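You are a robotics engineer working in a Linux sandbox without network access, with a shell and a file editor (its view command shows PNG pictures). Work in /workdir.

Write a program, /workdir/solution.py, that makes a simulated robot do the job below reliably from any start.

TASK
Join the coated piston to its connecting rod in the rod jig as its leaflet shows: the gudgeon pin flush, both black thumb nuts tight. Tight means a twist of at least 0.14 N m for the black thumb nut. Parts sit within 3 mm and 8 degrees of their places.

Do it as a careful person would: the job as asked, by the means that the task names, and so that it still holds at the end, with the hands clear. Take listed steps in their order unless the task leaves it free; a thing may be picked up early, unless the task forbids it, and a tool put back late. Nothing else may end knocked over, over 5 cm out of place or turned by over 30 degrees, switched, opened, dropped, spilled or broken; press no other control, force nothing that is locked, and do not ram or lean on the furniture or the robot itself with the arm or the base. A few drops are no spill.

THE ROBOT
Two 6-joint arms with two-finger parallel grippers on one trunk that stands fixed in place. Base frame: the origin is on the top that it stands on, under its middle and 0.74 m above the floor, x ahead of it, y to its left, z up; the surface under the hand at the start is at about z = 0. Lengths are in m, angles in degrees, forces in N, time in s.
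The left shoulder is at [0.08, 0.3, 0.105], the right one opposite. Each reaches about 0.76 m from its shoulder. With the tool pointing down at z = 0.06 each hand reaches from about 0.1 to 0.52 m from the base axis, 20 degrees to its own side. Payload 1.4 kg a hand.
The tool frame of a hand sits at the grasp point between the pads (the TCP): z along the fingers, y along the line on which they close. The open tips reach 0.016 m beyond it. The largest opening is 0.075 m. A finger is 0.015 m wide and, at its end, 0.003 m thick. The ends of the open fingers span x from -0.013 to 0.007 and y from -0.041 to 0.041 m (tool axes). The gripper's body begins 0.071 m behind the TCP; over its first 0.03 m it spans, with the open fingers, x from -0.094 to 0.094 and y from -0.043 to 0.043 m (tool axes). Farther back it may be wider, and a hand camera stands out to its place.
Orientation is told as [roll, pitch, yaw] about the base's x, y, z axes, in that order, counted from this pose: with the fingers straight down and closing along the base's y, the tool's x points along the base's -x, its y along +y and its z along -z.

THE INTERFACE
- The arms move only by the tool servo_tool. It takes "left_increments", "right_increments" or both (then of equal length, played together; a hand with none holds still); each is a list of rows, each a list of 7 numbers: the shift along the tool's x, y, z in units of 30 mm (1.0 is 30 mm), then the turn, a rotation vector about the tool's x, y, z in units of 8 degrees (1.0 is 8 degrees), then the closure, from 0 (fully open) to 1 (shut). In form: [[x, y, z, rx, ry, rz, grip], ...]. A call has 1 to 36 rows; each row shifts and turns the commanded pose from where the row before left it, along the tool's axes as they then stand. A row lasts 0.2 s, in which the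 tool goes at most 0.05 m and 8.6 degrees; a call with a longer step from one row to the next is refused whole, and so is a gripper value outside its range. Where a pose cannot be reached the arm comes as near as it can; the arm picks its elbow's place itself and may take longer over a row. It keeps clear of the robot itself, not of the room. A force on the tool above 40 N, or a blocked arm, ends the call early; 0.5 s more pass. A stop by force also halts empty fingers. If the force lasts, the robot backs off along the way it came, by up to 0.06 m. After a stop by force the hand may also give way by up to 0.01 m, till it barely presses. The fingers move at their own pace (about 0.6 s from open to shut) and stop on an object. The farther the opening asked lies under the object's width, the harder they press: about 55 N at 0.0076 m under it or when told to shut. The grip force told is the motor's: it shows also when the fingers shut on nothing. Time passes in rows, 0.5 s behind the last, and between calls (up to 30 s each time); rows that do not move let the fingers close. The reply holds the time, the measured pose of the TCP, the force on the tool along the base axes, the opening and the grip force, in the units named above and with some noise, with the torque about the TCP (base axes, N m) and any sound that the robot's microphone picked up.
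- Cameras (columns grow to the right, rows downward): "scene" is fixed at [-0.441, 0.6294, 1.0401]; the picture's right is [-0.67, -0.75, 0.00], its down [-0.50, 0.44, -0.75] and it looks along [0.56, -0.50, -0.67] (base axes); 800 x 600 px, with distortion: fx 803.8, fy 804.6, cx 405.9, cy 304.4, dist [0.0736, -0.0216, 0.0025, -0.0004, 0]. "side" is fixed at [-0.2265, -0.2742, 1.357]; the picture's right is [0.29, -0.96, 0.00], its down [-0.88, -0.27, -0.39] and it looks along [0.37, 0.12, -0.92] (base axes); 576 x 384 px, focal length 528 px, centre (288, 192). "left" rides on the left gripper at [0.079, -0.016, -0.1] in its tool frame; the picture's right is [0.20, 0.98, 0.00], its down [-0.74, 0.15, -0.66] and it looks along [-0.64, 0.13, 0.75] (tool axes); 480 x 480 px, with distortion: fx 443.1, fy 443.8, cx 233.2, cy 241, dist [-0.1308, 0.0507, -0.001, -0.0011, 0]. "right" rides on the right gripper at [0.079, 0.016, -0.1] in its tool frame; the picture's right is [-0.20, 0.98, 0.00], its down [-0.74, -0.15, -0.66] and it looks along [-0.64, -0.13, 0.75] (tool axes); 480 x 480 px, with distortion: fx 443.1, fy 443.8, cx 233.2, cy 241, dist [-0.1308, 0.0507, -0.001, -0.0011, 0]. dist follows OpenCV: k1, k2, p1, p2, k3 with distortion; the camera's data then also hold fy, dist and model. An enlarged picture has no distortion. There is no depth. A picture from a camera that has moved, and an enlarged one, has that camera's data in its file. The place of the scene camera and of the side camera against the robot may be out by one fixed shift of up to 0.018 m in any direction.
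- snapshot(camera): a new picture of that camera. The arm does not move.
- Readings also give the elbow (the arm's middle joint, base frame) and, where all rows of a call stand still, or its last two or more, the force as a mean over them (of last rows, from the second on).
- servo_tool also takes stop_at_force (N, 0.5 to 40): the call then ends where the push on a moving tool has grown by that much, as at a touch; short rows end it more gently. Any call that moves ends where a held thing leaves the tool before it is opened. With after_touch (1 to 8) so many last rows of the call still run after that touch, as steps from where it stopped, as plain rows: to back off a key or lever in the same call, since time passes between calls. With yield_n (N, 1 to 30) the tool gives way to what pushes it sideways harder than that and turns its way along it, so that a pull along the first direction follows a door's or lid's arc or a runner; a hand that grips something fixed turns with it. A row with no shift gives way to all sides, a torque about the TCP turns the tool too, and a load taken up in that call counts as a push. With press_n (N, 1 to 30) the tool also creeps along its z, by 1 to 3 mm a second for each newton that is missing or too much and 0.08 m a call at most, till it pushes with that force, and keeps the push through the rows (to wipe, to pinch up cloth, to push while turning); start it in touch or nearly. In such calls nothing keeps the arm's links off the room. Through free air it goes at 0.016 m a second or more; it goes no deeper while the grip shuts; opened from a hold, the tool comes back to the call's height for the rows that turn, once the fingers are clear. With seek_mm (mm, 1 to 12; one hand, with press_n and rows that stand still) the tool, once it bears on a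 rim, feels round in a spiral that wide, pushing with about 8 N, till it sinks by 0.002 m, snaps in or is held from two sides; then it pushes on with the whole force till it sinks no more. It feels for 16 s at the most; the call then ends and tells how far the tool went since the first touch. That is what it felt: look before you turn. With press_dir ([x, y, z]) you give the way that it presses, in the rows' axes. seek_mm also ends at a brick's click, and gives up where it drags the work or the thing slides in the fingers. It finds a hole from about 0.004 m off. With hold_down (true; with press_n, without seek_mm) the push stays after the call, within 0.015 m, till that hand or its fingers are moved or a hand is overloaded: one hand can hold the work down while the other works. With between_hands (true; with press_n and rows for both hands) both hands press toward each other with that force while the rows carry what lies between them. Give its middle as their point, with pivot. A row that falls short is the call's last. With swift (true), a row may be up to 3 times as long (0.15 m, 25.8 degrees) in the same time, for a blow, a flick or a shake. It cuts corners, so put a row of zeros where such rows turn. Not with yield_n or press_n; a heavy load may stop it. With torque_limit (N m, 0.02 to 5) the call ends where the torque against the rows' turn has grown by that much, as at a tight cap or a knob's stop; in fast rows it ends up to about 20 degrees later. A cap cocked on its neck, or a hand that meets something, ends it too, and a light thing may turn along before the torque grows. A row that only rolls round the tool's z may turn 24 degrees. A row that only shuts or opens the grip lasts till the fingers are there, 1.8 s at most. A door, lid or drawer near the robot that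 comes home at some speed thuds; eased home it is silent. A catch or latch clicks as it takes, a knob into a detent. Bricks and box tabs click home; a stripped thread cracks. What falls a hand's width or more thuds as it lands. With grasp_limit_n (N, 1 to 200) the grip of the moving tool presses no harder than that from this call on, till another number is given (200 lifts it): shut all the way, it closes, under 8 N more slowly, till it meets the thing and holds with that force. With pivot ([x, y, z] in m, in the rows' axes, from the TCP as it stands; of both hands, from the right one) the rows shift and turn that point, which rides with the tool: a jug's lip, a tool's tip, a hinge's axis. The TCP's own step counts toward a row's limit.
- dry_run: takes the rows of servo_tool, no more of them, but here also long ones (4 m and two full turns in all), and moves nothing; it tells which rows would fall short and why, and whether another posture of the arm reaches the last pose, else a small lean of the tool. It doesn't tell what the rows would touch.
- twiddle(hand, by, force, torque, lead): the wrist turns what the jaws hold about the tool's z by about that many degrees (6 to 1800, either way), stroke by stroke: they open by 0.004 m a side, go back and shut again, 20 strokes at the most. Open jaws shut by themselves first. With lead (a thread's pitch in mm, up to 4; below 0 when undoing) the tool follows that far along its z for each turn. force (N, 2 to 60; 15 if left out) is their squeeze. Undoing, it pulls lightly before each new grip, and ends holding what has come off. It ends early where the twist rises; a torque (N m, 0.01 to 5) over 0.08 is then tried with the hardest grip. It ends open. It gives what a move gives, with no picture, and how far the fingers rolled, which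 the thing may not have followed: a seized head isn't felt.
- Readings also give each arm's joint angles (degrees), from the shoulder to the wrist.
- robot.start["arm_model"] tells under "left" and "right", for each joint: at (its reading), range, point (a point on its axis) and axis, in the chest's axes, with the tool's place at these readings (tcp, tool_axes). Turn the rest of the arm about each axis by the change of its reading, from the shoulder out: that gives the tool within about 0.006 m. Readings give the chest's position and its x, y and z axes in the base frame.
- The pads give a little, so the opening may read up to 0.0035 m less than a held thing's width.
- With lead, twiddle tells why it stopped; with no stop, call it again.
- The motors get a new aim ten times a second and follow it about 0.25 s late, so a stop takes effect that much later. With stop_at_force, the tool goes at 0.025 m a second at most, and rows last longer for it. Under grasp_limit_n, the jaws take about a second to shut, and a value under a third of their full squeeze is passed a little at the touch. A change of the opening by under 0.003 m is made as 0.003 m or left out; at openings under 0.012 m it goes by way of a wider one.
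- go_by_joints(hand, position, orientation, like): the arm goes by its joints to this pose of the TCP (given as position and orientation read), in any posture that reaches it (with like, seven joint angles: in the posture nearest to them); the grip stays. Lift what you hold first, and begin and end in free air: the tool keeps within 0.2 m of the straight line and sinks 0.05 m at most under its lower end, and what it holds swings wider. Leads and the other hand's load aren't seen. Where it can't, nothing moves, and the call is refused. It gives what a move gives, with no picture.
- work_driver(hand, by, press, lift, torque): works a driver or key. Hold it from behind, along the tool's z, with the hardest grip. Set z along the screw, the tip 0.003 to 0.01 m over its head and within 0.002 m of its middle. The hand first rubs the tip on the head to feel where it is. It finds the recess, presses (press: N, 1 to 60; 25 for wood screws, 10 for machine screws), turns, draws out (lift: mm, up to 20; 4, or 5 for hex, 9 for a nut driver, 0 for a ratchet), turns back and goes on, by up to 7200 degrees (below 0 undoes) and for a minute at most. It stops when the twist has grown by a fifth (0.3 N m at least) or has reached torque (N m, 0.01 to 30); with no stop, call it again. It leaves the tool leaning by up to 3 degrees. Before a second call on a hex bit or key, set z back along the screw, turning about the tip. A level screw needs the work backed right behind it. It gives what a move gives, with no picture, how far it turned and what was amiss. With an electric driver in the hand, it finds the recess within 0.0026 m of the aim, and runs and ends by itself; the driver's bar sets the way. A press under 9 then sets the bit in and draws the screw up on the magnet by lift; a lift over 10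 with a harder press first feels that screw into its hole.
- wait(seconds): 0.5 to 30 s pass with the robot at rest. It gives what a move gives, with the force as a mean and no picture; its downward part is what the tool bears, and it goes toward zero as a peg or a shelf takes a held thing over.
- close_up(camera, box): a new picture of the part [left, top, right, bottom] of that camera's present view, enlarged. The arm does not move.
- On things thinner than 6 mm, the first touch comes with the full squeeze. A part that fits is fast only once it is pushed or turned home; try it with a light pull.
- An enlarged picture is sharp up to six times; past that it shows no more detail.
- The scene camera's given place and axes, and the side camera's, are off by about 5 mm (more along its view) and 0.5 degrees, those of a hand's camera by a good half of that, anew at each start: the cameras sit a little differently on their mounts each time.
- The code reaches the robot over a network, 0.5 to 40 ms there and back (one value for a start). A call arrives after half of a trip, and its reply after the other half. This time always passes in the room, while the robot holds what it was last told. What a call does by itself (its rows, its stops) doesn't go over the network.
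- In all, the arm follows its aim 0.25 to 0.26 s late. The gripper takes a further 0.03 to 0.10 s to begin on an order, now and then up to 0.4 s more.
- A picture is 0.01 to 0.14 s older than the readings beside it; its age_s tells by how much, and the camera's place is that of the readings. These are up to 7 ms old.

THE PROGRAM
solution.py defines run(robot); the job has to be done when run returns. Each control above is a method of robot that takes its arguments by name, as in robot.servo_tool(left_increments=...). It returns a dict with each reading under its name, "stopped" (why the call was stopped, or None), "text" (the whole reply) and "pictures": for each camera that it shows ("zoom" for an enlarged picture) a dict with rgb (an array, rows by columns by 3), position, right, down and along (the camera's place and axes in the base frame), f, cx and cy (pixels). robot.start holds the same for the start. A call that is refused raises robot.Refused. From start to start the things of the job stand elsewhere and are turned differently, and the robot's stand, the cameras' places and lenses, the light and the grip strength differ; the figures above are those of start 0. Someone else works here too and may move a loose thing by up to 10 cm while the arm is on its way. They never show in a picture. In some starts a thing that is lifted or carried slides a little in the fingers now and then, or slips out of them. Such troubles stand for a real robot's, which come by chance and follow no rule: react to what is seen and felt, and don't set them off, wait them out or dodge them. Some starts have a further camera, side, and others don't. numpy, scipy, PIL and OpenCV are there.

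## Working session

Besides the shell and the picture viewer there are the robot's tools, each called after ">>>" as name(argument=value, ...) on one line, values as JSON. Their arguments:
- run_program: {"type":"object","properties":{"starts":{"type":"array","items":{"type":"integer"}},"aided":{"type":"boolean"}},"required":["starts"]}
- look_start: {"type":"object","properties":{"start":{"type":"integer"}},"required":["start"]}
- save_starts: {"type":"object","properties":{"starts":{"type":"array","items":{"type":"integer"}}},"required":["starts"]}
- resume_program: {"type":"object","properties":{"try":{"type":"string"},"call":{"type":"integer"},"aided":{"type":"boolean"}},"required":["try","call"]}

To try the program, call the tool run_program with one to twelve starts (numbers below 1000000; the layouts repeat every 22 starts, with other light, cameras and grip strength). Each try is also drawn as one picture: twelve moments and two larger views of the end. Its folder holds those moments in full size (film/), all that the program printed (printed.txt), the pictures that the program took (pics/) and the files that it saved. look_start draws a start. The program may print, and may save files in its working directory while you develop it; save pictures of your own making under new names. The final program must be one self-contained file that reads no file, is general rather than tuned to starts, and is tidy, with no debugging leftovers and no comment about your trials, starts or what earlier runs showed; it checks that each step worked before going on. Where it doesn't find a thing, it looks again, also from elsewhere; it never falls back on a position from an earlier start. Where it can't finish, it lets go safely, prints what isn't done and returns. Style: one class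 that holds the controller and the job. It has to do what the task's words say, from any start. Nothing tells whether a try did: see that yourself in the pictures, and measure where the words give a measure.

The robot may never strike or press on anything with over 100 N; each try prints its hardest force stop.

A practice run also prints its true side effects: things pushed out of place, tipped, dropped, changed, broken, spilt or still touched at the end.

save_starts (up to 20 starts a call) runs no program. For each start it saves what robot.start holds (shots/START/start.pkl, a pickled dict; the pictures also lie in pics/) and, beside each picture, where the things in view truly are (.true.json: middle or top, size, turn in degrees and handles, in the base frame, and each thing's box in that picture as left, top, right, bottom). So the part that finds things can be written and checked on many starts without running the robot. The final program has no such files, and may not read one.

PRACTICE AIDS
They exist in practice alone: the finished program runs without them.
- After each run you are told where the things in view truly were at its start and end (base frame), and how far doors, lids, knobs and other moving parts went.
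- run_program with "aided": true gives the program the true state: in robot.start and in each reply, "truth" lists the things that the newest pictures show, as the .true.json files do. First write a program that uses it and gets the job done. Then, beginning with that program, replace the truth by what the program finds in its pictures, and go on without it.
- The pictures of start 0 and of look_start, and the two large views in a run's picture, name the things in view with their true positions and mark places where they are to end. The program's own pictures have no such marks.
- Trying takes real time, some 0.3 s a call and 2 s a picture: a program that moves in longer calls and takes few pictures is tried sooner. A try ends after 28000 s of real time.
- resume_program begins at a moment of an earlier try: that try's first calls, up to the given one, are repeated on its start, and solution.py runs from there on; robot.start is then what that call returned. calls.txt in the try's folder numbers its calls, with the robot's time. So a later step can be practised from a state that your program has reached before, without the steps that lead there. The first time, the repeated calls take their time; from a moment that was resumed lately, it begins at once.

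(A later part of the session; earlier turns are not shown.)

>>> run_program(starts=[1048,1045,1046,1047,1049,1050,1051,1052,1054,1055,1056,1057])

```text
start 1048: the program ran to its end; ended at 3544 s after 2252 calls; force stops 0; side effects: none; picture: runs/044_start1048/film.png
truly, at the start (base frame, m): 
truly, at the end (base frame, m): crown guard middle [0.346, -0.11, 0.016], turned -57.0 degrees; coated piston middle [0.346, -0.109, 0.034], turned 2.0 degrees; connecting rod middle [0.345, -0.109, 0.086], turned -180.0 degrees; gudgeon pin middle [0.346, -0.109, 0.04], turned -178.0 degrees; bearing shell middle [0.344, -0.11, 0.103], turned 180.0 degrees; shell keeper middle [0.344, -0.11, 0.112], turned 180.0 degrees; bearing shell middle [0.344, -0.11, 0.123], turned 0.0 degrees; rod cap middle [0.343, -0.11, 0.125], turned 0.0 degrees; black thumb nut middle [0.371, -0.11, 0.14], turned 39.0 degrees; black thumb nut middle [0.315, -0.11, 0.139], turned -145.0 degrees; wide bright piston middle [0.327, 0.285, 0.023], turned 10.0 degrees; narrow bright piston middle [0.245, 0.285, 0.02], turned -20.0 degrees; narrow bright piston middle [0.327, 0.38, 0.02], turned -130.0 degrees; wide bright piston middle [0.245, 0.38, 0.023], turned -65.0 degrees; ribbed parts rest middle [0.265, -0.31, 0.005], turned -90.0 degrees; mask plate middle [0.457, 0.322, 0.013], turned -90.0 degrees
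At the cup: the cup is not where it was.
At the journal: the spool is not in the hand.
At the upper shell: the shell is not in the hand.
At the upper shell: the shell is not in the hand.
At the cap: the cap is not in the hand.
At the near nut: the nut is not in the hand.
At the far nut: the nut is not in the hand.
At the gudgeon pin: the gudgeon pin does not sit right.
At the gudgeon pin: the hand was held up on its way to the pin.
The piston is on its rod: the pin is flush and both nuts are tight.
cpu 1152

start 1045: the program ran to its end; ended at 2555 s after 1641 calls; force stops 0; side effects: none; picture: runs/044_start1045/film.png
truly, at the start (base frame, m): 
truly, at the end (base frame, m): crown guard middle [0.295, -0.06, 0.015], turned 108.0 degrees; coated piston middle [0.295, -0.06, 0.033], turned 180.0 degrees; connecting rod middle [0.296, -0.06, 0.086], turned 180.0 degrees; gudgeon pin middle [0.295, -0.06, 0.04], turned 0.0 degrees; bearing shell middle [0.296, -0.06, 0.103], turned 0.0 degrees; shell keeper middle [0.296, -0.06, 0.112], turned 0.0 degrees; bearing shell middle [0.296, -0.06, 0.123], turned 179.0 degrees; rod cap middle [0.296, -0.06, 0.125], turned 179.0 degrees; black thumb nut middle [0.268, -0.06, 0.14], turned 178.0 degrees; black thumb nut middle [0.324, -0.06, 0.139], turned 3.0 degrees; wide bright piston middle [0.277, 0.335, 0.023], turned 10.0 degrees; steel piston pin middle [0.272, -0.53, 0.167], turned 0.0 degrees; steel piston pin middle [0.346, -0.53, 0.167], turned 0.0 degrees; narrow bright piston middle [0.195, 0.335, 0.02], turned -20.0 degrees; narrow bright piston middle [0.277, 0.43, 0.02], turned -130.0 degrees; ribbed parts rest middle [0.215, -0.26, 0.005], turned -90.0 degrees
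At the gudgeon pin: the gudgeon pin has jammed.
The piston is on its rod: the pin is flush and both nuts are tight.
cpu 545

start 1046: the program ran to its end; ended at 2337 s after 1428 calls; force stops 0; side effects: none; picture: runs/044_start1046/film.png
truly, at the start (base frame, m): 
truly, at the end (base frame, m): crown guard middle [0.295, -0.16, 0.016], turned -28.0 degrees; coated piston middle [0.294, -0.16, 0.034], turned 180.0 degrees; connecting rod middle [0.295, -0.16, 0.086], turned -180.0 degrees; gudgeon pin middle [0.295, -0.16, 0.04], turned 180.0 degrees; bearing shell middle [0.296, -0.16, 0.103], turned 0.0 degrees; shell keeper middle [0.296, -0.16, 0.112], turned -180.0 degrees; bearing shell middle [0.296, -0.161, 0.123], turned 0.0 degrees; rod cap middle [0.296, -0.161, 0.125], turned 180.0 degrees; black thumb nut middle [0.324, -0.16, 0.139], turned -10.0 degrees; black thumb nut middle [0.268, -0.16, 0.14], turned -175.0 degrees; wide bright piston middle [0.277, 0.235, 0.023], turned 10.0 degrees; narrow bright piston middle [0.277, 0.33, 0.02], turned -130.0 degrees; wide bright piston middle [0.195, 0.33, 0.023], turned -65.0 degrees; narrow bright piston middle [0.195, 0.235, 0.02], turned -20.0 degrees; mask plate middle [0.407, 0.272, 0.013], turned -90.0 degrees; ribbed parts rest middle [0.215, -0.36, 0.005], turned -90.0 degrees
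At the cup: the hand was held up on its way to the cup.
At the lower shell: the shell is not where it was.
At the upper shell: the shell is not in the hand.
The piston is on its rod: the pin is flush and both nuts are tight.
cpu 487

start 1047: the program ran to its end; ended at 2709 s after 1813 calls; force stops 0; side effects: none; picture: runs/044_start1047/film.png
truly, at the start (base frame, m): 
truly, at the end (base frame, m): crown guard middle [0.295, -0.06, 0.016], turned 41.0 degrees; coated piston middle [0.295, -0.06, 0.034], turned 0.0 degrees; connecting rod middle [0.295, -0.06, 0.086], turned -179.0 degrees; gudgeon pin middle [0.295, -0.06, 0.04], turned 180.0 degrees; bearing shell middle [0.295, -0.06, 0.103], turned 1.0 degrees; shell keeper middle [0.295, -0.061, 0.112], turned -179.0 degrees; bearing shell middle [0.294, -0.06, 0.123], turned -179.0 degrees; rod cap middle [0.294, -0.061, 0.125], turned 1.0 degrees; black thumb nut middle [0.322, -0.06, 0.14], turned -132.0 degrees; black thumb nut middle [0.266, -0.06, 0.139], turned -6.0 degrees; wide bright piston middle [0.277, 0.335, 0.023], turned 10.0 degrees; steel piston pin middle [0.272, -0.53, 0.167], turned 0.0 degrees; steel piston pin middle [0.346, -0.53, 0.167], turned 0.0 degrees; narrow bright piston middle [0.195, 0.335, 0.02], turned -20.0 degrees; ribbed parts rest middle [0.215, -0.26, 0.005], turned -90.0 degrees; grey pin tray middle [0.29, -0.55, 0.143], turned 0.0 degrees
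At the gudgeon pin: the pin was lost from sight.
At the gudgeon pin: the pin does not lie as it seemed to.
The piston is on its rod: the pin is flush and both nuts are tight.
cpu 542

start 1049: the program ran to its end; ended at 2685 s after 1716 calls; force stops 0; side effects: none; picture: runs/044_start1049/film.png
truly, at the start (base frame, m): 
truly, at the end (base frame, m): crown guard middle [0.345, -0.21, 0.016], turned -148.0 degrees; coated piston middle [0.344, -0.21, 0.034], turned -1.0 degrees; connecting rod middle [0.345, -0.21, 0.086], turned 180.0 degrees; gudgeon pin middle [0.345, -0.21, 0.04], turned 179.0 degrees; bearing shell middle [0.346, -0.21, 0.103], turned 0.0 degrees; shell keeper middle [0.346, -0.21, 0.112], turned 180.0 degrees; bearing shell middle [0.346, -0.21, 0.123], turned 179.0 degrees; rod cap middle [0.346, -0.21, 0.125], turned 179.0 degrees; black thumb nut middle [0.374, -0.21, 0.139], turned 144.0 degrees; black thumb nut middle [0.318, -0.21, 0.14], turned -123.0 degrees; wide bright piston middle [0.245, 0.28, 0.023], turned -65.0 degrees; narrow bright piston middle [0.327, 0.28, 0.02], turned -130.0 degrees; wide bright piston middle [0.327, 0.185, 0.023], turned 10.0 degrees; narrow bright piston middle [0.245, 0.185, 0.02], turned -20.0 degrees; ribbed parts rest middle [0.265, -0.41, 0.005], turned -90.0 degrees; marking pallet middle [0.345, 0.46, 0.045], turned -90.0 degrees
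At the gudgeon pin: the pin is not in the hand.
At the gudgeon pin: the hand was held up on its way to the pin.
The piston is on its rod: the pin is flush and both nuts are tight.
cpu 543

start 1050: the program ran to its end; ended at 2671 s after 1838 calls; force stops 0; side effects: none; picture: runs/044_start1050/film.png
truly, at the start (base frame, m): 
truly, at the end (base frame, m): crown guard middle [0.345, -0.21, 0.016], turned -120.0 degrees; coated piston middle [0.345, -0.21, 0.034], turned -1.0 degrees; connecting rod middle [0.345, -0.21, 0.086], turned -180.0 degrees; gudgeon pin middle [0.345, -0.21, 0.04], turned -1.0 degrees; bearing shell middle [0.346, -0.211, 0.103], turned 0.0 degrees; shell keeper middle [0.346, -0.212, 0.112], turned 0.0 degrees; bearing shell middle [0.346, -0.211, 0.123], turned -180.0 degrees; rod cap middle [0.346, -0.21, 0.125], turned -179.0 degrees; black thumb nut middle [0.318, -0.21, 0.14], turned 116.0 degrees; black thumb nut middle [0.374, -0.21, 0.139], turned 62.0 degrees; wide bright piston middle [0.245, 0.28, 0.023], turned -65.0 degrees; narrow bright piston middle [0.327, 0.28, 0.02], turned -130.0 degrees; wide bright piston middle [0.327, 0.185, 0.023], turned 10.0 degrees; narrow bright piston middle [0.245, 0.185, 0.02], turned -20.0 degrees; ribbed parts rest middle [0.26, -0.421, 0.005], turned -93.0 degrees; marking pallet middle [0.345, 0.46, 0.045], turned -90.0 degrees
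At the cup: the cup is not where it was.
The piston is on its rod: the pin is flush and both nuts are tight.
cpu 443

start 1051: the program ran to its end; ended at 2411 s after 1604 calls; force stops 0; side effects: none; picture: runs/044_start1051/film.png
truly, at the start (base frame, m): 
truly, at the end (base frame, m): crown guard middle [0.295, -0.06, 0.016], turned -106.0 degrees; coated piston middle [0.296, -0.06, 0.034], turned 180.0 degrees; connecting rod middle [0.295, -0.06, 0.086], turned 180.0 degrees; gudgeon pin middle [0.296, -0.059, 0.04], turned 0.0 degrees; bearing shell middle [0.294, -0.06, 0.103], turned 0.0 degrees; shell keeper middle [0.294, -0.06, 0.112], turned 180.0 degrees; bearing shell middle [0.293, -0.06, 0.123], turned 180.0 degrees; rod cap middle [0.293, -0.059, 0.125], turned 0.0 degrees; black thumb nut middle [0.321, -0.06, 0.14], turned -148.0 degrees; black thumb nut middle [0.265, -0.06, 0.139], turned -3.0 degrees; wide bright piston middle [0.277, 0.335, 0.023], turned 10.0 degrees; steel piston pin middle [0.346, -0.53, 0.167], turned 0.0 degrees; steel piston pin middle [0.272, -0.53, 0.167], turned 0.0 degrees; narrow bright piston middle [0.195, 0.335, 0.02], turned -20.0 degrees; narrow bright piston middle [0.277, 0.43, 0.02], turned -130.0 degrees; ribbed parts rest middle [0.215, -0.26, 0.005], turned -90.0 degrees
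The piston is on its rod: the pin is flush and both nuts are tight.
cpu 423

start 1052: the program ran to its end; ended at 2228 s after 1420 calls; force stops 0; side effects: none; picture: runs/044_start1052/film.png
truly, at the start (base frame, m): 
truly, at the end (base frame, m): crown guard middle [0.345, -0.21, 0.016], turned 107.0 degrees; coated piston middle [0.345, -0.21, 0.034], turned 179.0 degrees; connecting rod middle [0.345, -0.21, 0.086], turned -180.0 degrees; gudgeon pin middle [0.345, -0.21, 0.04], turned 179.0 degrees; bearing shell middle [0.345, -0.21, 0.103], turned 0.0 degrees; shell keeper middle [0.346, -0.21, 0.112], turned 0.0 degrees; bearing shell middle [0.346, -0.21, 0.123], turned -179.0 degrees; rod cap middle [0.345, -0.21, 0.125], turned 0.0 degrees; black thumb nut middle [0.374, -0.21, 0.139], turned -59.0 degrees; black thumb nut middle [0.318, -0.21, 0.14], turned 166.0 degrees; wide bright piston middle [0.245, 0.28, 0.023], turned -65.0 degrees; narrow bright piston middle [0.327, 0.28, 0.02], turned -130.0 degrees; wide bright piston middle [0.327, 0.185, 0.023], turned 10.0 degrees; narrow bright piston middle [0.245, 0.185, 0.02], turned -20.0 degrees; ribbed parts rest middle [0.265, -0.41, 0.005], turned -90.0 degrees; marking pallet middle [0.345, 0.46, 0.045], turned -90.0 degrees
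The piston is on its rod: the pin is flush and both nuts are tight.
cpu 440

start 1054: the program ran to its end; ended at 2463 s after 1592 calls; force stops 0; side effects: none; picture: runs/044_start1054/film.png
truly, at the start (base frame, m): 
truly, at the end (base frame, m): crown guard middle [0.345, -0.11, 0.016], turned -99.0 degrees; coated piston middle [0.346, -0.11, 0.034], turned 0.0 degrees; connecting rod middle [0.345, -0.11, 0.086], turned 179.0 degrees; gudgeon pin middle [0.346, -0.11, 0.04], turned 0.0 degrees; bearing shell middle [0.344, -0.11, 0.103], turned 179.0 degrees; shell keeper middle [0.344, -0.111, 0.112], turned -1.0 degrees; bearing shell middle [0.344, -0.11, 0.123], turned 179.0 degrees; rod cap middle [0.344, -0.11, 0.125], turned -1.0 degrees; black thumb nut middle [0.372, -0.11, 0.14], turned 158.0 degrees; black thumb nut middle [0.316, -0.11, 0.139], turned 143.0 degrees; wide bright piston middle [0.327, 0.285, 0.023], turned 10.0 degrees; narrow bright piston middle [0.245, 0.285, 0.02], turned -20.0 degrees; narrow bright piston middle [0.327, 0.38, 0.02], turned -130.0 degrees; wide bright piston middle [0.245, 0.38, 0.023], turned -65.0 degrees; ribbed parts rest middle [0.265, -0.31, 0.005], turned -90.0 degrees; mask plate middle [0.457, 0.322, 0.013], turned -90.0 degrees
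The piston is on its rod: the pin is flush and both nuts are tight.
cpu 446

start 1055: the program ran to its end; ended at 2262 s after 1417 calls; force stops 0; side effects: none; picture: runs/044_start1055/film.png
truly, at the start (base frame, m): 
truly, at the end (base frame, m): crown guard middle [0.345, -0.21, 0.016], turned -110.0 degrees; coated piston middle [0.345, -0.21, 0.034], turned 0.0 degrees; connecting rod middle [0.344, -0.21, 0.086], turned 179.0 degrees; gudgeon pin middle [0.345, -0.21, 0.04], turned -1.0 degrees; bearing shell middle [0.344, -0.21, 0.103], turned 179.0 degrees; shell keeper middle [0.344, -0.211, 0.112], turned -1.0 degrees; bearing shell middle [0.344, -0.21, 0.123], turned 179.0 degrees; rod cap middle [0.344, -0.21, 0.125], turned 178.0 degrees; black thumb nut middle [0.316, -0.21, 0.139], turned -126.0 degrees; black thumb nut middle [0.372, -0.21, 0.14], turned -25.0 degrees; wide bright piston middle [0.245, 0.28, 0.023], turned -65.0 degrees; narrow bright piston middle [0.327, 0.28, 0.02], turned -130.0 degrees; wide bright piston middle [0.327, 0.185, 0.023], turned 10.0 degrees; narrow bright piston middle [0.245, 0.185, 0.02], turned -20.0 degrees; ribbed parts rest middle [0.265, -0.41, 0.005], turned -90.0 degrees; marking pallet middle [0.345, 0.46, 0.045], turned -90.0 degrees
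The piston is on its rod: the pin is flush and both nuts are tight.
cpu 477

start 1056: the program ran to its end; ended at 2443 s after 1526 calls; force stops 0; side effects: none; picture: runs/044_start1056/film.png
truly, at the start (base frame, m): 
truly, at the end (base frame, m): crown guard middle [0.345, -0.11, 0.016], turned 74.0 degrees; coated piston middle [0.345, -0.11, 0.034], turned 180.0 degrees; connecting rod middle [0.346, -0.11, 0.086], turned 179.0 degrees; gudgeon pin middle [0.345, -0.11, 0.04], turned 180.0 degrees; bearing shell middle [0.346, -0.109, 0.103], turned 179.0 degrees; shell keeper middle [0.346, -0.11, 0.112], turned 179.0 degrees; bearing shell middle [0.345, -0.11, 0.123], turned -1.0 degrees; rod cap middle [0.346, -0.11, 0.125], turned 179.0 degrees; black thumb nut middle [0.318, -0.11, 0.14], turned 155.0 degrees; black thumb nut middle [0.374, -0.11, 0.14], turned 25.0 degrees; wide bright piston middle [0.327, 0.285, 0.023], turned 10.0 degrees; narrow bright piston middle [0.245, 0.285, 0.02], turned -20.0 degrees; narrow bright piston middle [0.327, 0.38, 0.02], turned -130.0 degrees; wide bright piston middle [0.245, 0.38, 0.023], turned -65.0 degrees; ribbed parts rest middle [0.271, -0.338, 0.005], turned -87.0 degrees; steel piston pin middle [0.322, -0.58, 0.167], turned 0.0 degrees
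At the gudgeon pin: the pin does not lie as it seemed to.
At the near nut: the nut is not in the hand.
The piston is on its rod: the pin is flush and both nuts are tight.
cpu 500

start 1057: the program ran to its end; ended at 2237 s after 1393 calls; force stops 0; side effects: none; picture: runs/044_start1057/film.png
truly, at the start (base frame, m): 
truly, at the end (base frame, m): crown guard middle [0.295, -0.06, 0.016], turned -126.0 degrees; coated piston middle [0.295, -0.06, 0.034], turned 179.0 degrees; connecting rod middle [0.295, -0.06, 0.086], turned -180.0 degrees; gudgeon pin middle [0.295, -0.06, 0.04], turned 0.0 degrees; bearing shell middle [0.296, -0.06, 0.103], turned 0.0 degrees; shell keeper middle [0.296, -0.06, 0.113], turned -180.0 degrees; bearing shell middle [0.296, -0.06, 0.123], turned -180.0 degrees; rod cap middle [0.296, -0.06, 0.125], turned 180.0 degrees; black thumb nut middle [0.324, -0.06, 0.139], turned -151.0 degrees; black thumb nut middle [0.268, -0.06, 0.14], turned -32.0 degrees; wide bright piston middle [0.277, 0.335, 0.023], turned 10.0 degrees; steel piston pin middle [0.272, -0.53, 0.167], turned 0.0 degrees; steel piston pin middle [0.346, -0.53, 0.167], turned 0.0 degrees; narrow bright piston middle [0.195, 0.335, 0.02], turned -20.0 degrees; narrow bright piston middle [0.277, 0.43, 0.02], turned -130.0 degrees; ribbed parts rest middle [0.215, -0.26, 0.005], turned -90.0 degrees
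The piston is on its rod: the pin is flush and both nuts are tight.
cpu 448
```

```bash
cd /workdir; L=runs/044_start1048/log.txt; n=$(grep -n GOOVER $L | tail -1 | cut -d: -f1); tail -n +$n $L | cut -c1-200 | head -70
```

```text
GOOVER
  bearings #614 r True  jig 66/645 2.3 
 watcher True az -91 el 38 d 260
  bearings #615 l True  jig 63/519 0.9 
 watcher True az 145 el 36 d 282
  #616 l [-0.82 -0.30  0.07 | 0.07 -0.03 -2.39]  jig 64/670 2.3 cup 79/130 1.3 pis 63/483 1.0 rod 54/263 1.6 pin 54/33 15.0
  #617 r [ 0.12 -0.31 -0.02 | 0.14 -0.02 -1.22]  jig 72/812 0.5 cup 79/219 0.4 pis 71/822 0.5 rod 59/260 1.7 pin 75/141 1.7
  bearings #618 r True  jig 63/725 1.8 
  gauge #619 r True ang 46 y -0.40   jig 65/733 0.4 cup 81/222 0.1 pis 65/797 0.2 rod 57/233 0.6 she 72/63 1.5 spo 70/67 1.5
  #620 l [-6.77  6.22 -6.95 |-3.53  0.03 -1.96]  jig 52/670 0.3 cup 77/126 1.9 pis 60/475 1.6 rod 43/262 0.3 pin* 46/69 13.8
  #621 r [-6.80  6.23 -6.94 |-3.53  0.04 -2.02]  jig 63/832 0.1 cup 80/227 0.2 pis 64/800 0.2 rod 55/243 0.2 she 75/56 0.6 spo 71/36 0.8
  bearings #622 r True  jig 64/640 3.6 
 watcher True az -92 el 57 d 213
  bearings #623 l True  jig 67/631 1.6 
 watcher True az 94 el 46 d 294
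  #624 l [-6.75  6.24 -6.96 |-3.57  0.01 -1.97]  jig 73/774 0.5 cup 76/200 0.6 pis 63/750 0.3 rod 59/288 0.7 spo 78/63 1.0 !pin* 41/181 28.2
  #625 r [-6.72  6.25 -6.98 |-3.56  0.01 -1.96]  jig 70/693 0.2 cup 77/205 0.5 pis 63/882 0.5 rod 60/307 0.7 spo 88/83 0.7
TROUBLE the gudgeon pin does not sit right
REGROUP gudgeon pin
  bearings #626 r True  jig 65/673 1.3 
 watcher True az 154 el 32 d 253
  bearings #627 l True  jig 69/635 1.0 
 watcher True az 94 el 47 d 285
  #628 l [-4.95 -0.91 -1.21 | 0.19  0.23 -5.74]  jig 71/768 0.4 cup 75/203 0.3 pis 63/759 0.2 rod 58/295 0.1 she 62/36 4.5 spo 84/54 0.6 pin* 48/140 15.3
  #629 r [-4.97 -0.91 -1.20 | 0.18  0.22 -5.79]  jig 63/745 0.8 cup 76/109 2.1 pis 66/374 0.5 !rod 38/52 1.9
regrouped; missing []
 open_up pin right 12.8 room 2.0 25s
 open_up pin right 7.7 room 2.0 29s
PICK pin RELAY right 12.2 at [ 344.15 -106.42   39.5 ] tilts [48, 25] tcp [-0.   27.69  9.69] z [ 0.   -0.71 -0.71] x [-0.   -0.71  0.71] way None cpu 1108
  grip right 26.0 -> 25.9 0.1
  #630 r   jig 67/929 2.3 pin 46/60 1.7
  settle True 1 1.9 -> [ 0.40 -0.94 -0.11 |-0.25  0.07 -0.07] F [1.8, -1.2, -0.3]
  #631 r   jig 72/656 1.0 pin 62/42 3.3
  settle False 1 11.3 -> [-1.69  5.71  5.42 | 1.29 -0.64  0.84] F [1.0, -6.4, 0.1]
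  #632 r   jig 68/678 1.1 pin 47/66 1.3
  settle False 1 8.5 -> [-1.41  6.50  5.07 | 1.83 -0.69  1.51] F [-2.4, -5.2, 0.2]
  settle False 1 8.5 -> [-1.43  6.36  5.08 | 1.82 -0.66  1.49] F [-0.7, -7.0, 0.7]
TROUBLE the hand was held up on its way to the pin
REGROUP gudgeon pin
  bearings #633 r True  jig 68/749 4.0 
 watcher True az -93 el 5 d 186
  bearings #634 l True  jig 64/524 1.9 
 watcher True az -166 el 39 d 265
  #635 l   jig 60/819 0.6 cup 62/138 4.6 pis 47/391 0.9 rod 45/237 1.0 pin 48/110 8.0
  #636 r   jig 67/843 0.3 cup 59/175 2.1 pis 66/395 1.0 rod 70/150 2.2 pin 71/167 5.5
regrouped; missing []
  bearings #637 r True  jig 63/759 1.2 
  gauge #638 r True ang 47 y -2.70   jig 63/706 0.3 cup 81/230 0.5 pis 52/754 1.0 rod 68/135 1.0
 open_up pin right 9.5 room 2.0 1s
  grip right 13.0 -> 12.8 0.0
  bearings #639 l True  jig 63/682 2.5 
 PUSH right gap 2.7 z [-0.1   0.82 -0.57]
  #640 l   jig 67/648 0.6 cup 67/174 1.1 rod 52/195 0.7 she 71/46 1.2 spo 80/74 2.0 pis 50/641 2.5
  #641 r   jig 63/918 2.8 cup 73/146 1.1 pis 60/246 1.7
  settle True 3 9.1 -> [-0.16  0.29 -1.30 | 0.39 -0.22 -0.73] F [0.3, 0.0, -1.9]
  #642 l   jig 68/644 0.2 cup 67/166 0.5 rod 55/191 0.4 she 66/46 0.3 spo 80/71 0.9 pis 63/630 2.2
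  #643 r   jig 65/919 0.9 cup 75/145 0.4 rod 68/69 1.7 pis 61/283 1.4
  settle True 5 2.6 -> [ 0.11  0.30 -0.14 |-0.38 -0.50  1.02] F [-3.0, 0.8, -0.4]
  #644 l   jig 69/617 0.2 cup 69/161 0.4 rod 55/188 0.2 she 67/46 0.6 spo 81/69 0.6 pis 64/610 0.3
  #645 r   jig 63/941 0.3 cup 73/143 0.1 rod 67/62 0.4 pis 61/292 0.3
 TAP
  gauge #646 l True ang 45 y -2.60 level 6.04  jig 67/523 0.4 cup 70/202 2.8 pis 65/708 0.4 rod 57/198 0.7 she 66/53 0.8 spo 82/70 0.2
  settle False 1 1.7 -> [ 1.00  0.35  1.14 |-0.75 -1.32  1.00] F [0.6, 1.1, -1.3]
  gauge #647 l True ang 45 y -2.60 level 4.37  jig 63/524 0.2 cup 65/211 0.3 pis 64/708 0.3 rod 60/191 1.5 she 68/47 0.4 spo 81/68 0.7
  settle True 1 2.4 -> [ 0.27  0.15  0.21 |-1.29 -1.07  0.95] F [0.3, 0.0, -1.2]
  gauge #648 l True ang 46 y -2.60 level 3.19  jig 65/530 0.1 cup 63/215 0.2 pis 65/712 0.1 rod 59/196 1.1 she 53/79 0.4 spo 81/67 0.1
  settle False 1 1.7 -> [ 1.28  0.06  0.13 |-1.90 -1.70  0.92] F [-0.8, 0.7, -0.9]
  gauge #649 l True ang 45 y -2.60 level 1.80  jig 66/532 0.1 cup 65/201 0.2 pis 64/708 0.2 rod 60/191 0.4 she 52/77 0.3 spo 82/61 0.2
  settle False 1 2.4 -> [ 1.46  0.21 -1.00 |-2.33 -1.72  0.91] F [-2.1, 1.2, -2.1]
  gauge #650 l True ang 45 y -2.50 level 0.69  jig 65/535 0.1 cup 67/191 0.1 pis 65/702 0.2 rod 59/183 0.3 she 47/78 0.7 spo 81/52 0.3
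```

```bash
cd /workdir && L=runs/044_start1048/log.txt; grep -n -B4 "TROUBLE the .* not in the hand" $L | grep -v settle | cut -c1-190; grep "^PICK" $L | cut -c1-150
```

```text
511-  grip right 0.0 -> 30.1 9.8
512-  #303 r   jig 71/63 3.1 spo 71/283 5.1
513-  STOPPED right stopped in row 8 (right hand): the held thing left the tool; the commanded pose is now the measured one []
514:TROUBLE the spool is not in the hand
--
589-  grip right 0.0 -> 20.5 14.3
590-  #344 r   she 76/243 0.3
591-  STOPPED right stopped in row 9 (right hand): the held thing left the tool; the commanded pose is now the measured one []
592:TROUBLE the shell is not in the hand
--
615-  grip right 0.0 -> 37.9 15.1
616-  STOPPED right stopped in row 7 (right hand): the held thing left the tool; the commanded pose is now the measured one []
617:TROUBLE the shell is not in the hand
--
717-  grip right 0.0 -> 15.4 34.3
718-  STOPPED right stopped in row 9 (right hand): the held thing left the tool; the commanded pose is now the measured one []
719:TROUBLE the cap is not in the hand
--
817-  grip right 0.0 -> 19.0 17.7
818-  #449 r   nut 79/188 0.5
819-  STOPPED right stopped in row 6 (right hand): the held thing left the tool; the commanded pose is now the measured one []
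820:TROUBLE the nut is not in the hand
--
1025-  grip right 0.0 -> 18.7 15.5
1026-  #525 r   jig 51/84 1.9 nut 80/186 2.5
1027-  STOPPED right stopped in row 10 (right hand): the held thing left the tool; the commanded pose is now the measured one []
1028:TROUBLE the nut is not in the hand
PICK spool RELAY right 20.3 at [ 365.04 -153.79   24.47] tilts [24, 4] tcp [ 1.73 -0.    8.88] z [ 0.09 -0.   -1.  ] x [ 1.   -0.    0.09] way None cp
PICK cup cup right 17.0 at [ 480.42 -109.71    0.08] tilts [14, 15] tcp [-2.77  0.   22.34] z [ 0.26  0.   -0.97] x [-0.97  0.   -0.26] way [0. 0. 1.]
PICK cup cup right 13.7 at [485.41 -28.39   0.21] tilts [15, 15] tcp [-2.77  0.   22.34] z [ 0.26  0.   -0.97] x [-0.97  0.   -0.26] way [0. 0. 1.] cp
PICK piston piston left 17.3 at [276.53 182.06   0.33] tilts [29, 30] tcp [-2.37  0.78 45.93] z [ 0.47 -0.16 -0.87] x [-0.82  0.27 -0.5 ] way [0. 0. 1
PICK rod RELAY left 17.2 at [413.88  69.36   7.86] tilts [10, 10] tcp [ 0.   10.54 89.14] z [ 0.   -0.98  0.17] x [ 0.   -0.17 -0.98] way None cpu 166
PICK rod rod left 16.5 at [144.61 -17.86   8.23] tilts [5, 85] tcp [ 0.   10.88 89.44] z [ 0.   -1.   -0.09] x [ 0.    0.09 -1.  ] way [0. 0. 1.] cpu 
PICK pin gudgeon pin right 15.5 at [ 282.21 -160.46   16.88] tilts [35, 48] tcp [ -5.15 -25.52   6.14] z [ 0.56  0.5  -0.66] x [ 0.32 -0.87 -0.38] way
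PICK shell lower shell right 19.1 at [ 173.4  -191.09   19.53] tilts [20, 21] tcp [9.49 0.   2.2 ] z [ 0.34  0.   -0.94] x [-0.94  0.   -0.34] way [0.
PICK spool journal right 21.4 at [289.97  66.84  16.33] tilts [4, 21] tcp [-4.06  0.    3.84] z [ 0.34  0.   -0.94] x [-0.94  0.   -0.34] way [0. 0. 1
PICK spool journal right 20.4 at [332.88  46.9   16.04] tilts [2, 41] tcp [-5.13  0.    2.22] z [ 0.64  0.   -0.77] x [-0.77  0.   -0.64] way [0. 0. 1
PICK shell upper shell right 13.8 at [ 452.72 -232.66    0.05] tilts [15, 16] tcp [  5.57   0.   -29.14] z [-0.26  0.    0.97] x [0.97 0.   0.26] way 
PICK shell RELAY right 10.3 at [ 417.41 -181.85   10.49] tilts [44, 25] tcp [ -0.   -16.26 -10.89] z [0.   0.71 0.71] x [ 0.    0.71 -0.71] way None c
PICK shell RELAY right 10.9 at [ 419.94 -166.93   10.45] tilts [30, 40] tcp [ 0.   19.97 -6.6 ] z [ 0.   -0.87  0.5 ] x [0.   0.5  0.87] way None cpu 
PICK shell upper shell right 13.5 at [224.59  29.37   0.46] tilts [30, 31] tcp [ 15.85   0.   -26.86] z [-0.5   0.    0.87] x [0.87 0.   0.5 ] way [0.
PICK cap cap right 19.2 at [ 441.65 -302.25    0.11] tilts [20, 21] tcp [24.34  0.   21.05] z [ 0.34  0.   -0.94] x [-0.94  0.   -0.34] way [0. 0. 1.]
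PICK cap cap right 18.2 at [ 441.61 -305.33    0.24] tilts [40, 41] tcp [21.12  0.   19.2 ] z [ 0.64  0.   -0.77] x [-0.77  0.   -0.64] way [0. 0. 1.]
PICK nut near nut right 18.0 at [319.4   -5.23   0.02] tilts [15, 16] tcp [-4.56 -4.56 22.62] z [ 0.18  0.18 -0.97] x [-0.68 -0.68 -0.26] way [0. 0. 1
PICK nut near nut right 17.4 at [ 525.19 -322.11    0.06] tilts [14, 16] tcp [-5.59 -3.23 22.62] z [ 0.22  0.13 -0.97] x [-0.84 -0.48 -0.26] way [0. 0
PICK nut RELAY left 10.4 at [340.6   31.13  19.75] tilts [44, 32] tcp [0.   9.69 4.31] z [-0.   -0.71  0.71] x [0.   0.71 0.71] way None cpu 569
PICK nut RELAY left 17.3 at [246.74 -10.6   10.16] tilts [40, 37] tcp [ 7.92 -2.12 20.88] z [-0.74  0.2  -0.64] x [-0.62  0.17  0.77] way None cpu 575
PICK nut far nut right 17.4 at [222.34  66.1    0.01] tilts [14, 15] tcp [-5.59 -3.23 22.62] z [ 0.22  0.13 -0.97] x [-0.84 -0.48 -0.26] way [0. 0. 1.
PICK nut far nut right 12.1 at [342.37 -33.59   0.05] tilts [19, 20] tcp [ 0.29 -0.17 24.77] z [ 0.3  -0.17 -0.94] x [ 0.81 -0.47  0.34] way [0. 0. 1.
PICK pin RELAY right 12.2 at [ 344.15 -106.42   39.5 ] tilts [48, 25] tcp [-0.   27.69  9.69] z [ 0.   -0.71 -0.71] x [-0.   -0.71  0.71] way None cpu
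```

```bash
cd /workdir && cat runs/04[234]_start*/log.txt | grep -v "AFTER" | grep -o " [a-z]\{3\}\* [0-9]*/[0-9]* [0-9.]*" | awk '{split($2,a,"/"); b=int(a[1]/5)*5; k=$1" "b; n[k]++; if($3>5) m[k]++} END{for(k in n) print k, n[k], m[k]+0}' | sort | awk '{printf "%s:%s n=%s big=%s | ", $1,$2,$3,$4} NR%6==0{print ""}'; echo; grep -n " pin\* [45][0-9]/" runs/04[234]_start*/log.txt | grep -v AFTER | sed 's/runs\///; s/\/log.txt//' | sed 's/  jig.*pin\*/ pin*/' | cut -c1-130 | head -50
```

```text
cap*:45 n=2 big=1 | cap*:50 n=1 big=0 | cap*:55 n=1 big=0 | cap*:60 n=2 big=0 | cap*:65 n=3 big=0 | cap*:70 n=2 big=0 | 
cup*:65 n=9 big=2 | cup*:70 n=2 big=0 | nut*:40 n=2 big=0 | nut*:55 n=3 big=0 | nut*:60 n=2 big=1 | nut*:65 n=8 big=0 | 
nut*:70 n=52 big=1 | nut*:75 n=99 big=1 | pin*:40 n=4 big=1 | pin*:45 n=7 big=5 | pin*:50 n=5 big=4 | pin*:55 n=2 big=1 | 
pin*:60 n=3 big=2 | pin*:65 n=2 big=1 | pin*:70 n=3 big=1 | pin*:80 n=1 big=1 | pis*:65 n=8 big=0 | pis*:70 n=5 big=1 | 
pis*:75 n=7 big=0 | pis*:80 n=1 big=0 | pis*:85 n=1 big=0 | rod*:50 n=1 big=0 | rod*:55 n=12 big=1 | rod*:60 n=4 big=0 | 
rod*:65 n=4 big=0 | rod*:70 n=1 big=0 | she*:50 n=2 big=0 | she*:55 n=2 big=1 | she*:60 n=2 big=2 | she*:65 n=8 big=1 | 
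she*:70 n=10 big=4 | she*:75 n=2 big=0 | she*:80 n=1 big=1 | spo*:65 n=1 big=0 | spo*:70 n=3 big=0 | spo*:75 n=1 big=0 | 

042_start1035:281:  #179 l [-2.94 29.91  1.65 |-3.89 -1.20 -2.96] pin* 51/79 5.7
042_start1035:338:  #213 l [-0.30 35.36  0.47 |-1.03  2.77 -0.23] pin* 44/115 1.8
042_start1038:208:  #143 r   pin* 50/219 13.2
043_start1042:268:  #166 r  pin* 47/210 18.8
043_start1042:270:  #167 r  pin* 45/223 6.4
043_start1042:272:  #168 r [-5.34 -67.14 -33.63 |14.39  7.78 109.65] pin* 47/225 6.0
043_start1044:295:  #200 l [-0.41 42.75  0.05 |-0.22  1.34 -1.23] pin* 48/102 0.5
043_start1044:307:  #208 l [-0.83 30.77 -0.97 |-0.86  3.53  0.33] pin* 44/16 3.3
043_start1053:304:  #191 l [ 1.22 39.56 -0.72 |-0.84 -0.10  0.95] pin* 52/13 3.1
043_start21:990:  #508 l [-1.77  0.51 -0.49 | 0.33  0.02 -1.54] pin* 57/87 1.9
043_start43:1002:  #525 l [-1.92  0.08 -0.82 | 3.40 -0.03  1.12] pin* 54/69 9.5
043_start65:427:  #276 r   pin* 44/215 12.0
044_start1047:305:  #194 l [ 0.30 45.62 -1.30 | 2.55 -0.42 -0.08] pin* 56/42 6.5
044_start1047:313:  #198 l [-2.36 40.86 -2.01 |-1.01  0.84  0.43] pin* 54/10 6.2
044_start1048:1283:  #620 l [-6.77  6.22 -6.95 |-3.53  0.03 -1.96] pin* 46/69 13.8
044_start1048:1297:  #628 l [-4.95 -0.91 -1.21 | 0.19  0.23 -5.74] pin* 48/140 15.3
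044_start1052:241:  #156 r   pin* 45/217 4.6
044_start1056:287:  #191 l [ 0.52 26.78 -0.38 | 0.12  6.76 -0.32] pin* 43/82 1.1
```

```bash
cd /workdir && L=runs/044_start1047/log.txt; n=$(grep -n "TROUBLE the pin was lost" $L | head -1 | cut -d: -f1); sed -n "$((n-22)),$((n+40))p" $L | grep -v "settle\|grip" | cut -c1-175
```

```text
  #192 l [ 0.13 49.54  0.20 | 0.19 -0.70 -0.55]  jig 57/568 0.1 cup 64/170 2.0 pis 65/408 0.1 rod 64/159 0.2 pin 47/130 1.0
  #193 r [ 0.39 45.66  0.18 |-0.46 -0.16 -0.66]  jig 48/359 0.9 !rod 39/136 0.8
  #194 l [ 0.30 45.62 -1.30 | 2.55 -0.42 -0.08]  jig 58/584 0.4 cup 63/170 1.3 pis 63/400 0.2 rod 64/187 1.0 pin* 56/42 6.5
 through
  #195 r [-0.10 42.27 -0.76 | 1.40 -0.17  0.42]  jig 48/364 0.3 rod 47/171 2.0
  #196 l [-1.31 44.86 -0.94 | 0.73  0.87  0.15]  jig 61/556 0.4 cup 65/175 0.9 pis 61/446 0.2 rod 62/209 0.7 pin 62/26 23.5
  SHOVE [-0.36  0.09  0.4   1.95 -0.8   0.  ] left [ 0.46  0.97  1.48 | 0.40 -0.30 -0.04] F [-1.3, -1.7, -2.6]
  #197 r [-0.05 40.99 -2.53 |-0.35  0.66  0.29]  jig 48/482 1.9 rod 43/221 0.6
  #198 l [-2.36 40.86 -2.01 |-1.01  0.84  0.43]  jig 61/531 0.2 cup 62/169 1.1 pis 62/439 0.5 rod 64/187 1.1 pin* 54/10 6.2
  #199 r [-1.00 38.43 -1.23 |-0.55  1.09 -0.32]  jig 48/505 0.4 !rod 39/362 1.3
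  #200 l [-2.48 37.83 -1.00 |-0.55  1.05  1.29]  jig 62/493 0.7 cup 51/168 2.2 pis 60/406 1.5 rod 63/220 1.2 !pin* 18/9 4.4
  #201 r [-2.80 35.34 -1.45 |-0.68  1.47  1.42]  jig 50/512 0.5 pis 63/98 3.0 !rod 40/437 1.4
  #202 l [-2.71 35.39 -1.59 |-0.72  1.49  1.39]  jig 62/497 0.4 cup 59/163 2.1 pis 61/423 0.4 rod 63/233 1.6 !pin* 7/6 1.8
  SHOVE [-0.36  0.08  0.39  1.93 -0.8  -0.04] left [ 2.51 -2.02  1.97 |-0.29 -0.35  0.00] F [-2.8, -2.6, -2.3]
  #203 r [-2.63 33.62 -2.24 | 0.32  0.40 -0.22]  jig 49/536 0.8 pis 63/126 0.8 rod 47/396 2.2
  #204 l [-2.57 33.50 -2.13 | 0.34  0.37 -0.41]  jig 62/503 0.4 cup 59/157 0.4 pis 60/442 0.3 rod 63/245 1.4 !pin* 25/179 29.9
TROUBLE the pin was lost from sight
REGROUP gudgeon pin
  #205 r   jig 53/170 1.8 pin 67/202 4.3
  #206 r   jig 54/58 0.8 pin 54/225 4.0
  ident pin True 0.5 #208 score 0.68 shown 1.00 colour 0.69 around 0.00 [ 443.91 -116.38    7.77]
regrouped; missing []
 open_up pin right 12.3 room 2.0 29s
PICK pin gudgeon pin right 15.8 at [ 443.25 -116.29    8.55] tilts [13, 42] tcp [-6.64 20.77  7.92] z [ 0.62 -0.26 -0.74] x [-0.17 -0.97  0.2 ] way [0. 1. 0.] cpu 209
  #209 r   pin 54/186 5.5
TROUBLE the pin does not lie as it seemed to
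REGROUP gudgeon pin
regrouped; missing []
GOOVER
  bearings #210 r True  jig 65/521 2.5 
 watcher True az -164 el 60 d 311
  bearings #211 l True  jig 62/541 2.2 
 watcher True az 166 el 52 d 335
  #212 l [-0.53  0.66  0.11 | 0.49 -0.74  0.55]  jig 64/743 0.6 cup 66/71 2.1 pis 54/225 3.9 rod 51/348 1.4
  #213 r [-0.11  0.29  0.09 | 0.20 -1.01  0.56]  jig 67/669 0.7 cup 77/56 0.8 pis 63/232 2.9 rod 56/335 0.8
  #214 l [-0.06  0.30  0.13 | 0.19 -1.08  0.65]  jig 64/738 0.1 cup 68/72 0.5 pis 58/216 1.1 rod 50/353 0.5
  #215 r [-0.03  0.23  0.12 | 0.14 -1.09  0.62]  jig 67/669 0.1 cup 76/55 0.4 pis 63/234 0.3 rod 56/334 0.1
  #216 l [ 0.02  0.40  0.10 | 0.24 -1.05  0.64]  jig 63/740 0.1 cup 66/59 0.5 pis 58/218 0.3 rod 52/356 0.9
  #217 r [ 0.28  0.19  0.09 | 0.10 -1.22  0.67]  jig 68/662 0.0 cup 74/53 0.5 pis 61/238 0.1 rod 57/330 0.2
STEP rod True t 960.2 
     cup         [ 0.32 -0.43  0.43 | 0.07 -0.05  0.25]
     piston      [ 0.99  0.18 -0.41 | 0.11  0.24 -1.59]
     rod         [ 1.16  0.29 -0.33 | 0.20 -0.98 -0.92]
CHECKPOINT rod call 684 t 960.2 cpu 218
 open_up pin right 12.3 room 2.0 29s
PICK pin gudgeon pin right 15.4 at [ 443.91 -118.59    8.53] tilts [8, 49] tcp [-8.17 17.07  6.85] z [ 0.76  0.09 -0.64] x [ 0.07 -1.   -0.06] way [0. 1. 0.] cpu 255
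  #218 r   jig 49/82 1.0 pin 59/232 2.0
  #219 r   pin 63/231 0.9
  #220 r   pin 67/224 1.5
```

```bash
cd /workdir && show(){ L=runs/044_start$1/log.txt; n=$(grep -n "TROUBLE $2" $L | head -1 | cut -d: -f1); echo "== $1"; sed -n "$((n-$3)),$((n+$4))p" $L | cut -c1-170; }; show 1046 "the hand was held" 11 7; show 1049 "the hand was held" 14 8; show 1056 "the pin does not" 5 5; show 1045 "the gudgeon pin has" 14 1 | grep -v settle
```

```text
== 1046
  STOPPED right None ['right hand out of reach, approached as far as the arm can']
  settle False 2 6.8 -> [ 1.35  1.01 -4.12 | 0.98 -0.44  0.31] F [0.1, -0.2, 2.0]
  #30 r   jig 49/62 1.5 cup 65/502 2.1
  STOPPED right None ['right hand out of reach, approached as far as the arm can']
  STOPPED right None ['right hand out of reach, approached as far as the arm can']
  settle False 2 21.8 -> [ 0.82  0.32 -19.29 | 0.76 -0.43  0.63] F [-0.4, -0.3, 2.9]
  #31 r   jig 48/59 0.8 cup 67/498 0.6
  STOPPED right None ['right hand out of reach, approached as far as the arm can']
  settle False 2 18.8 -> [ 0.56  0.34 -16.65 | 0.68 -0.44  0.57] F [-0.4, 0.9, 2.2]
  STOPPED right None ['right hand out of reach, approached as far as the arm can']
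  settle False 2 16.7 -> [ 0.61 -1.39 -16.57 | 0.37 -0.39  0.55] F [-1.4, -0.2, 2.4]
TROUBLE the hand was held up on its way to the cup
REGROUP cup
  ident cup True 0.5 #33 score 0.68 shown 1.00 colour 0.98 around 0.00 [  80.77 -136.08    0.4 ]
regrouped; missing []
 open_up cup right 8.2 room 2.0 14s
PICK cup cup right 15.0 at [  80.77 -136.1     0.23] tilts [14, 15] tcp [-2.77  0.   22.34] z [ 0.26  0.   -0.97] x [-0.97  0.   -0.26] way [0. 0. 1.] cpu 72
  grip right 68.0 -> 67.9 0.1
  #34 r   cup 68/508 3.7
== 1049
  #228 l [-0.68 64.24  0.20 |-0.58 -0.01  0.39]  jig 66/943 0.5 cup 60/113 0.8 pis 60/450 1.5 rod 60/230 0.8 !pin* 27/221 22.3
  #229 r [-1.29 64.26  0.19 |-0.58  0.06  1.22]  jig 63/596 0.6 cup 73/25 5.1 pis 66/311 1.1 !pin* 22/237 25.0
  ident pin True 0.5 #237 score 0.67 shown 1.00 colour 0.69 around 0.00 [514.35  32.97   2.46]
regrouped; missing []
 open_up pin right 13.0 room 2.0 20s
PICK pin gudgeon pin right 15.1 at [511.69  28.29   8.99] tilts [17, 40] tcp [ -7.81 -19.06   9.31] z [ 0.64  0.09 -0.76] x [-0.06  1.    0.07] way [-0. -1. -0.] cpu 241
  grip right 26.0 -> 26.1 0.1
  #238 r   pin 60/236 9.0
  settle False 8 26.7 -> [-1.11 -1.61 -6.86 |-1.68  2.21 -0.48] F [-3.5, -4.2, 0.9]
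  #239 r   pin 60/223 5.7
  settle False 1 25.7 -> [-1.46  1.91 -8.93 |-4.99  4.83 -1.60] F [-3.2, -3.8, 1.9]
  #240 r   pin 61/231 4.2
  settle False 1 11.4 -> [-0.67  2.65 -6.82 |-7.79  7.06 -2.62] F [-1.5, -3.1, 1.2]
  settle False 2 9.2 -> [ 3.16  4.54 -2.02 |-5.81  7.33 -2.81] F [2.0, 1.4, 1.3]
TROUBLE the hand was held up on its way to the pin
REGROUP gudgeon pin
  ident pin True 0.5 #242 score 0.68 shown 1.00 colour 0.69 around 0.00 [512.75  32.45   4.97]
regrouped; missing []
GOOVER
  bearings #243 r True  jig 64/575 3.8 
 watcher True az -163 el 59 d 290
  bearings #244 l True  jig 62/627 3.2 
 watcher True az 144 el 58 d 279
== 1056
CHECKPOINT rod call 418 t 568.4 cpu 108
 open_up pin right 12.9 room 2.0 21s
PICK pin gudgeon pin right 15.4 at [ 132.91 -208.45    8.47] tilts [19, 20] tcp [ -0.   -19.82  12.32] z [-0.    0.34 -0.94] x [0.   0.94 0.34] way [-0. -1. -0.] cpu 137
  grip right 26.0 -> 25.7 0.1
  #156 r   pin 61/198 13.4
TROUBLE the pin does not lie as it seemed to
REGROUP gudgeon pin
regrouped; missing []
 open_up pin right 12.9 room 2.0 24s
PICK pin gudgeon pin right 14.9 at [ 130.63 -207.79    8.36] tilts [16, 33] tcp [-6.22 18.74 10.77] z [ 0.48 -0.26 -0.84] x [-0.13 -0.97  0.22] way [0. 1. 0.] cpu 171
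  grip right 26.0 -> 25.7 0.1
== 1045
  #177 l [-0.20 -49.67 -0.42 | 0.24 -0.41  0.60]  jig 73/177 2.8 pin 77/89 1.1
  #178 r [-0.20 -49.67 -0.42 | 0.24 -0.41  0.60] 
  #179 l [-0.45 -45.70 -0.20 | 0.67 -0.63  0.54]  jig 71/210 1.0 pin 72/74 0.3
  #180 r [-0.45 -45.70 -0.20 | 0.67 -0.63  0.54] 
 through
  #181 l [ 1.47 -44.50  0.17 | 0.43 -1.17  0.61]  jig 67/217 2.0 pin 69/58 0.9
  #182 r [ 1.47 -44.50  0.17 | 0.43 -1.17  0.61] 
  SHOVE [0.34 0.09 0.33 1.9  0.54 0.  ] left [-0.71  3.59 -1.26 | 0.82  0.38  0.09] F [-0.7, 2.3, -2.7]
  #183 l [-0.40 -48.27  9.07 |-1.68  0.05 -0.04]  jig 60/293 1.2 pin 67/71 0.6
  #184 r [-0.40 -48.27  9.07 |-1.68  0.05 -0.04] 
TROUBLE the gudgeon pin has jammed
REGROUP gudgeon pin
```

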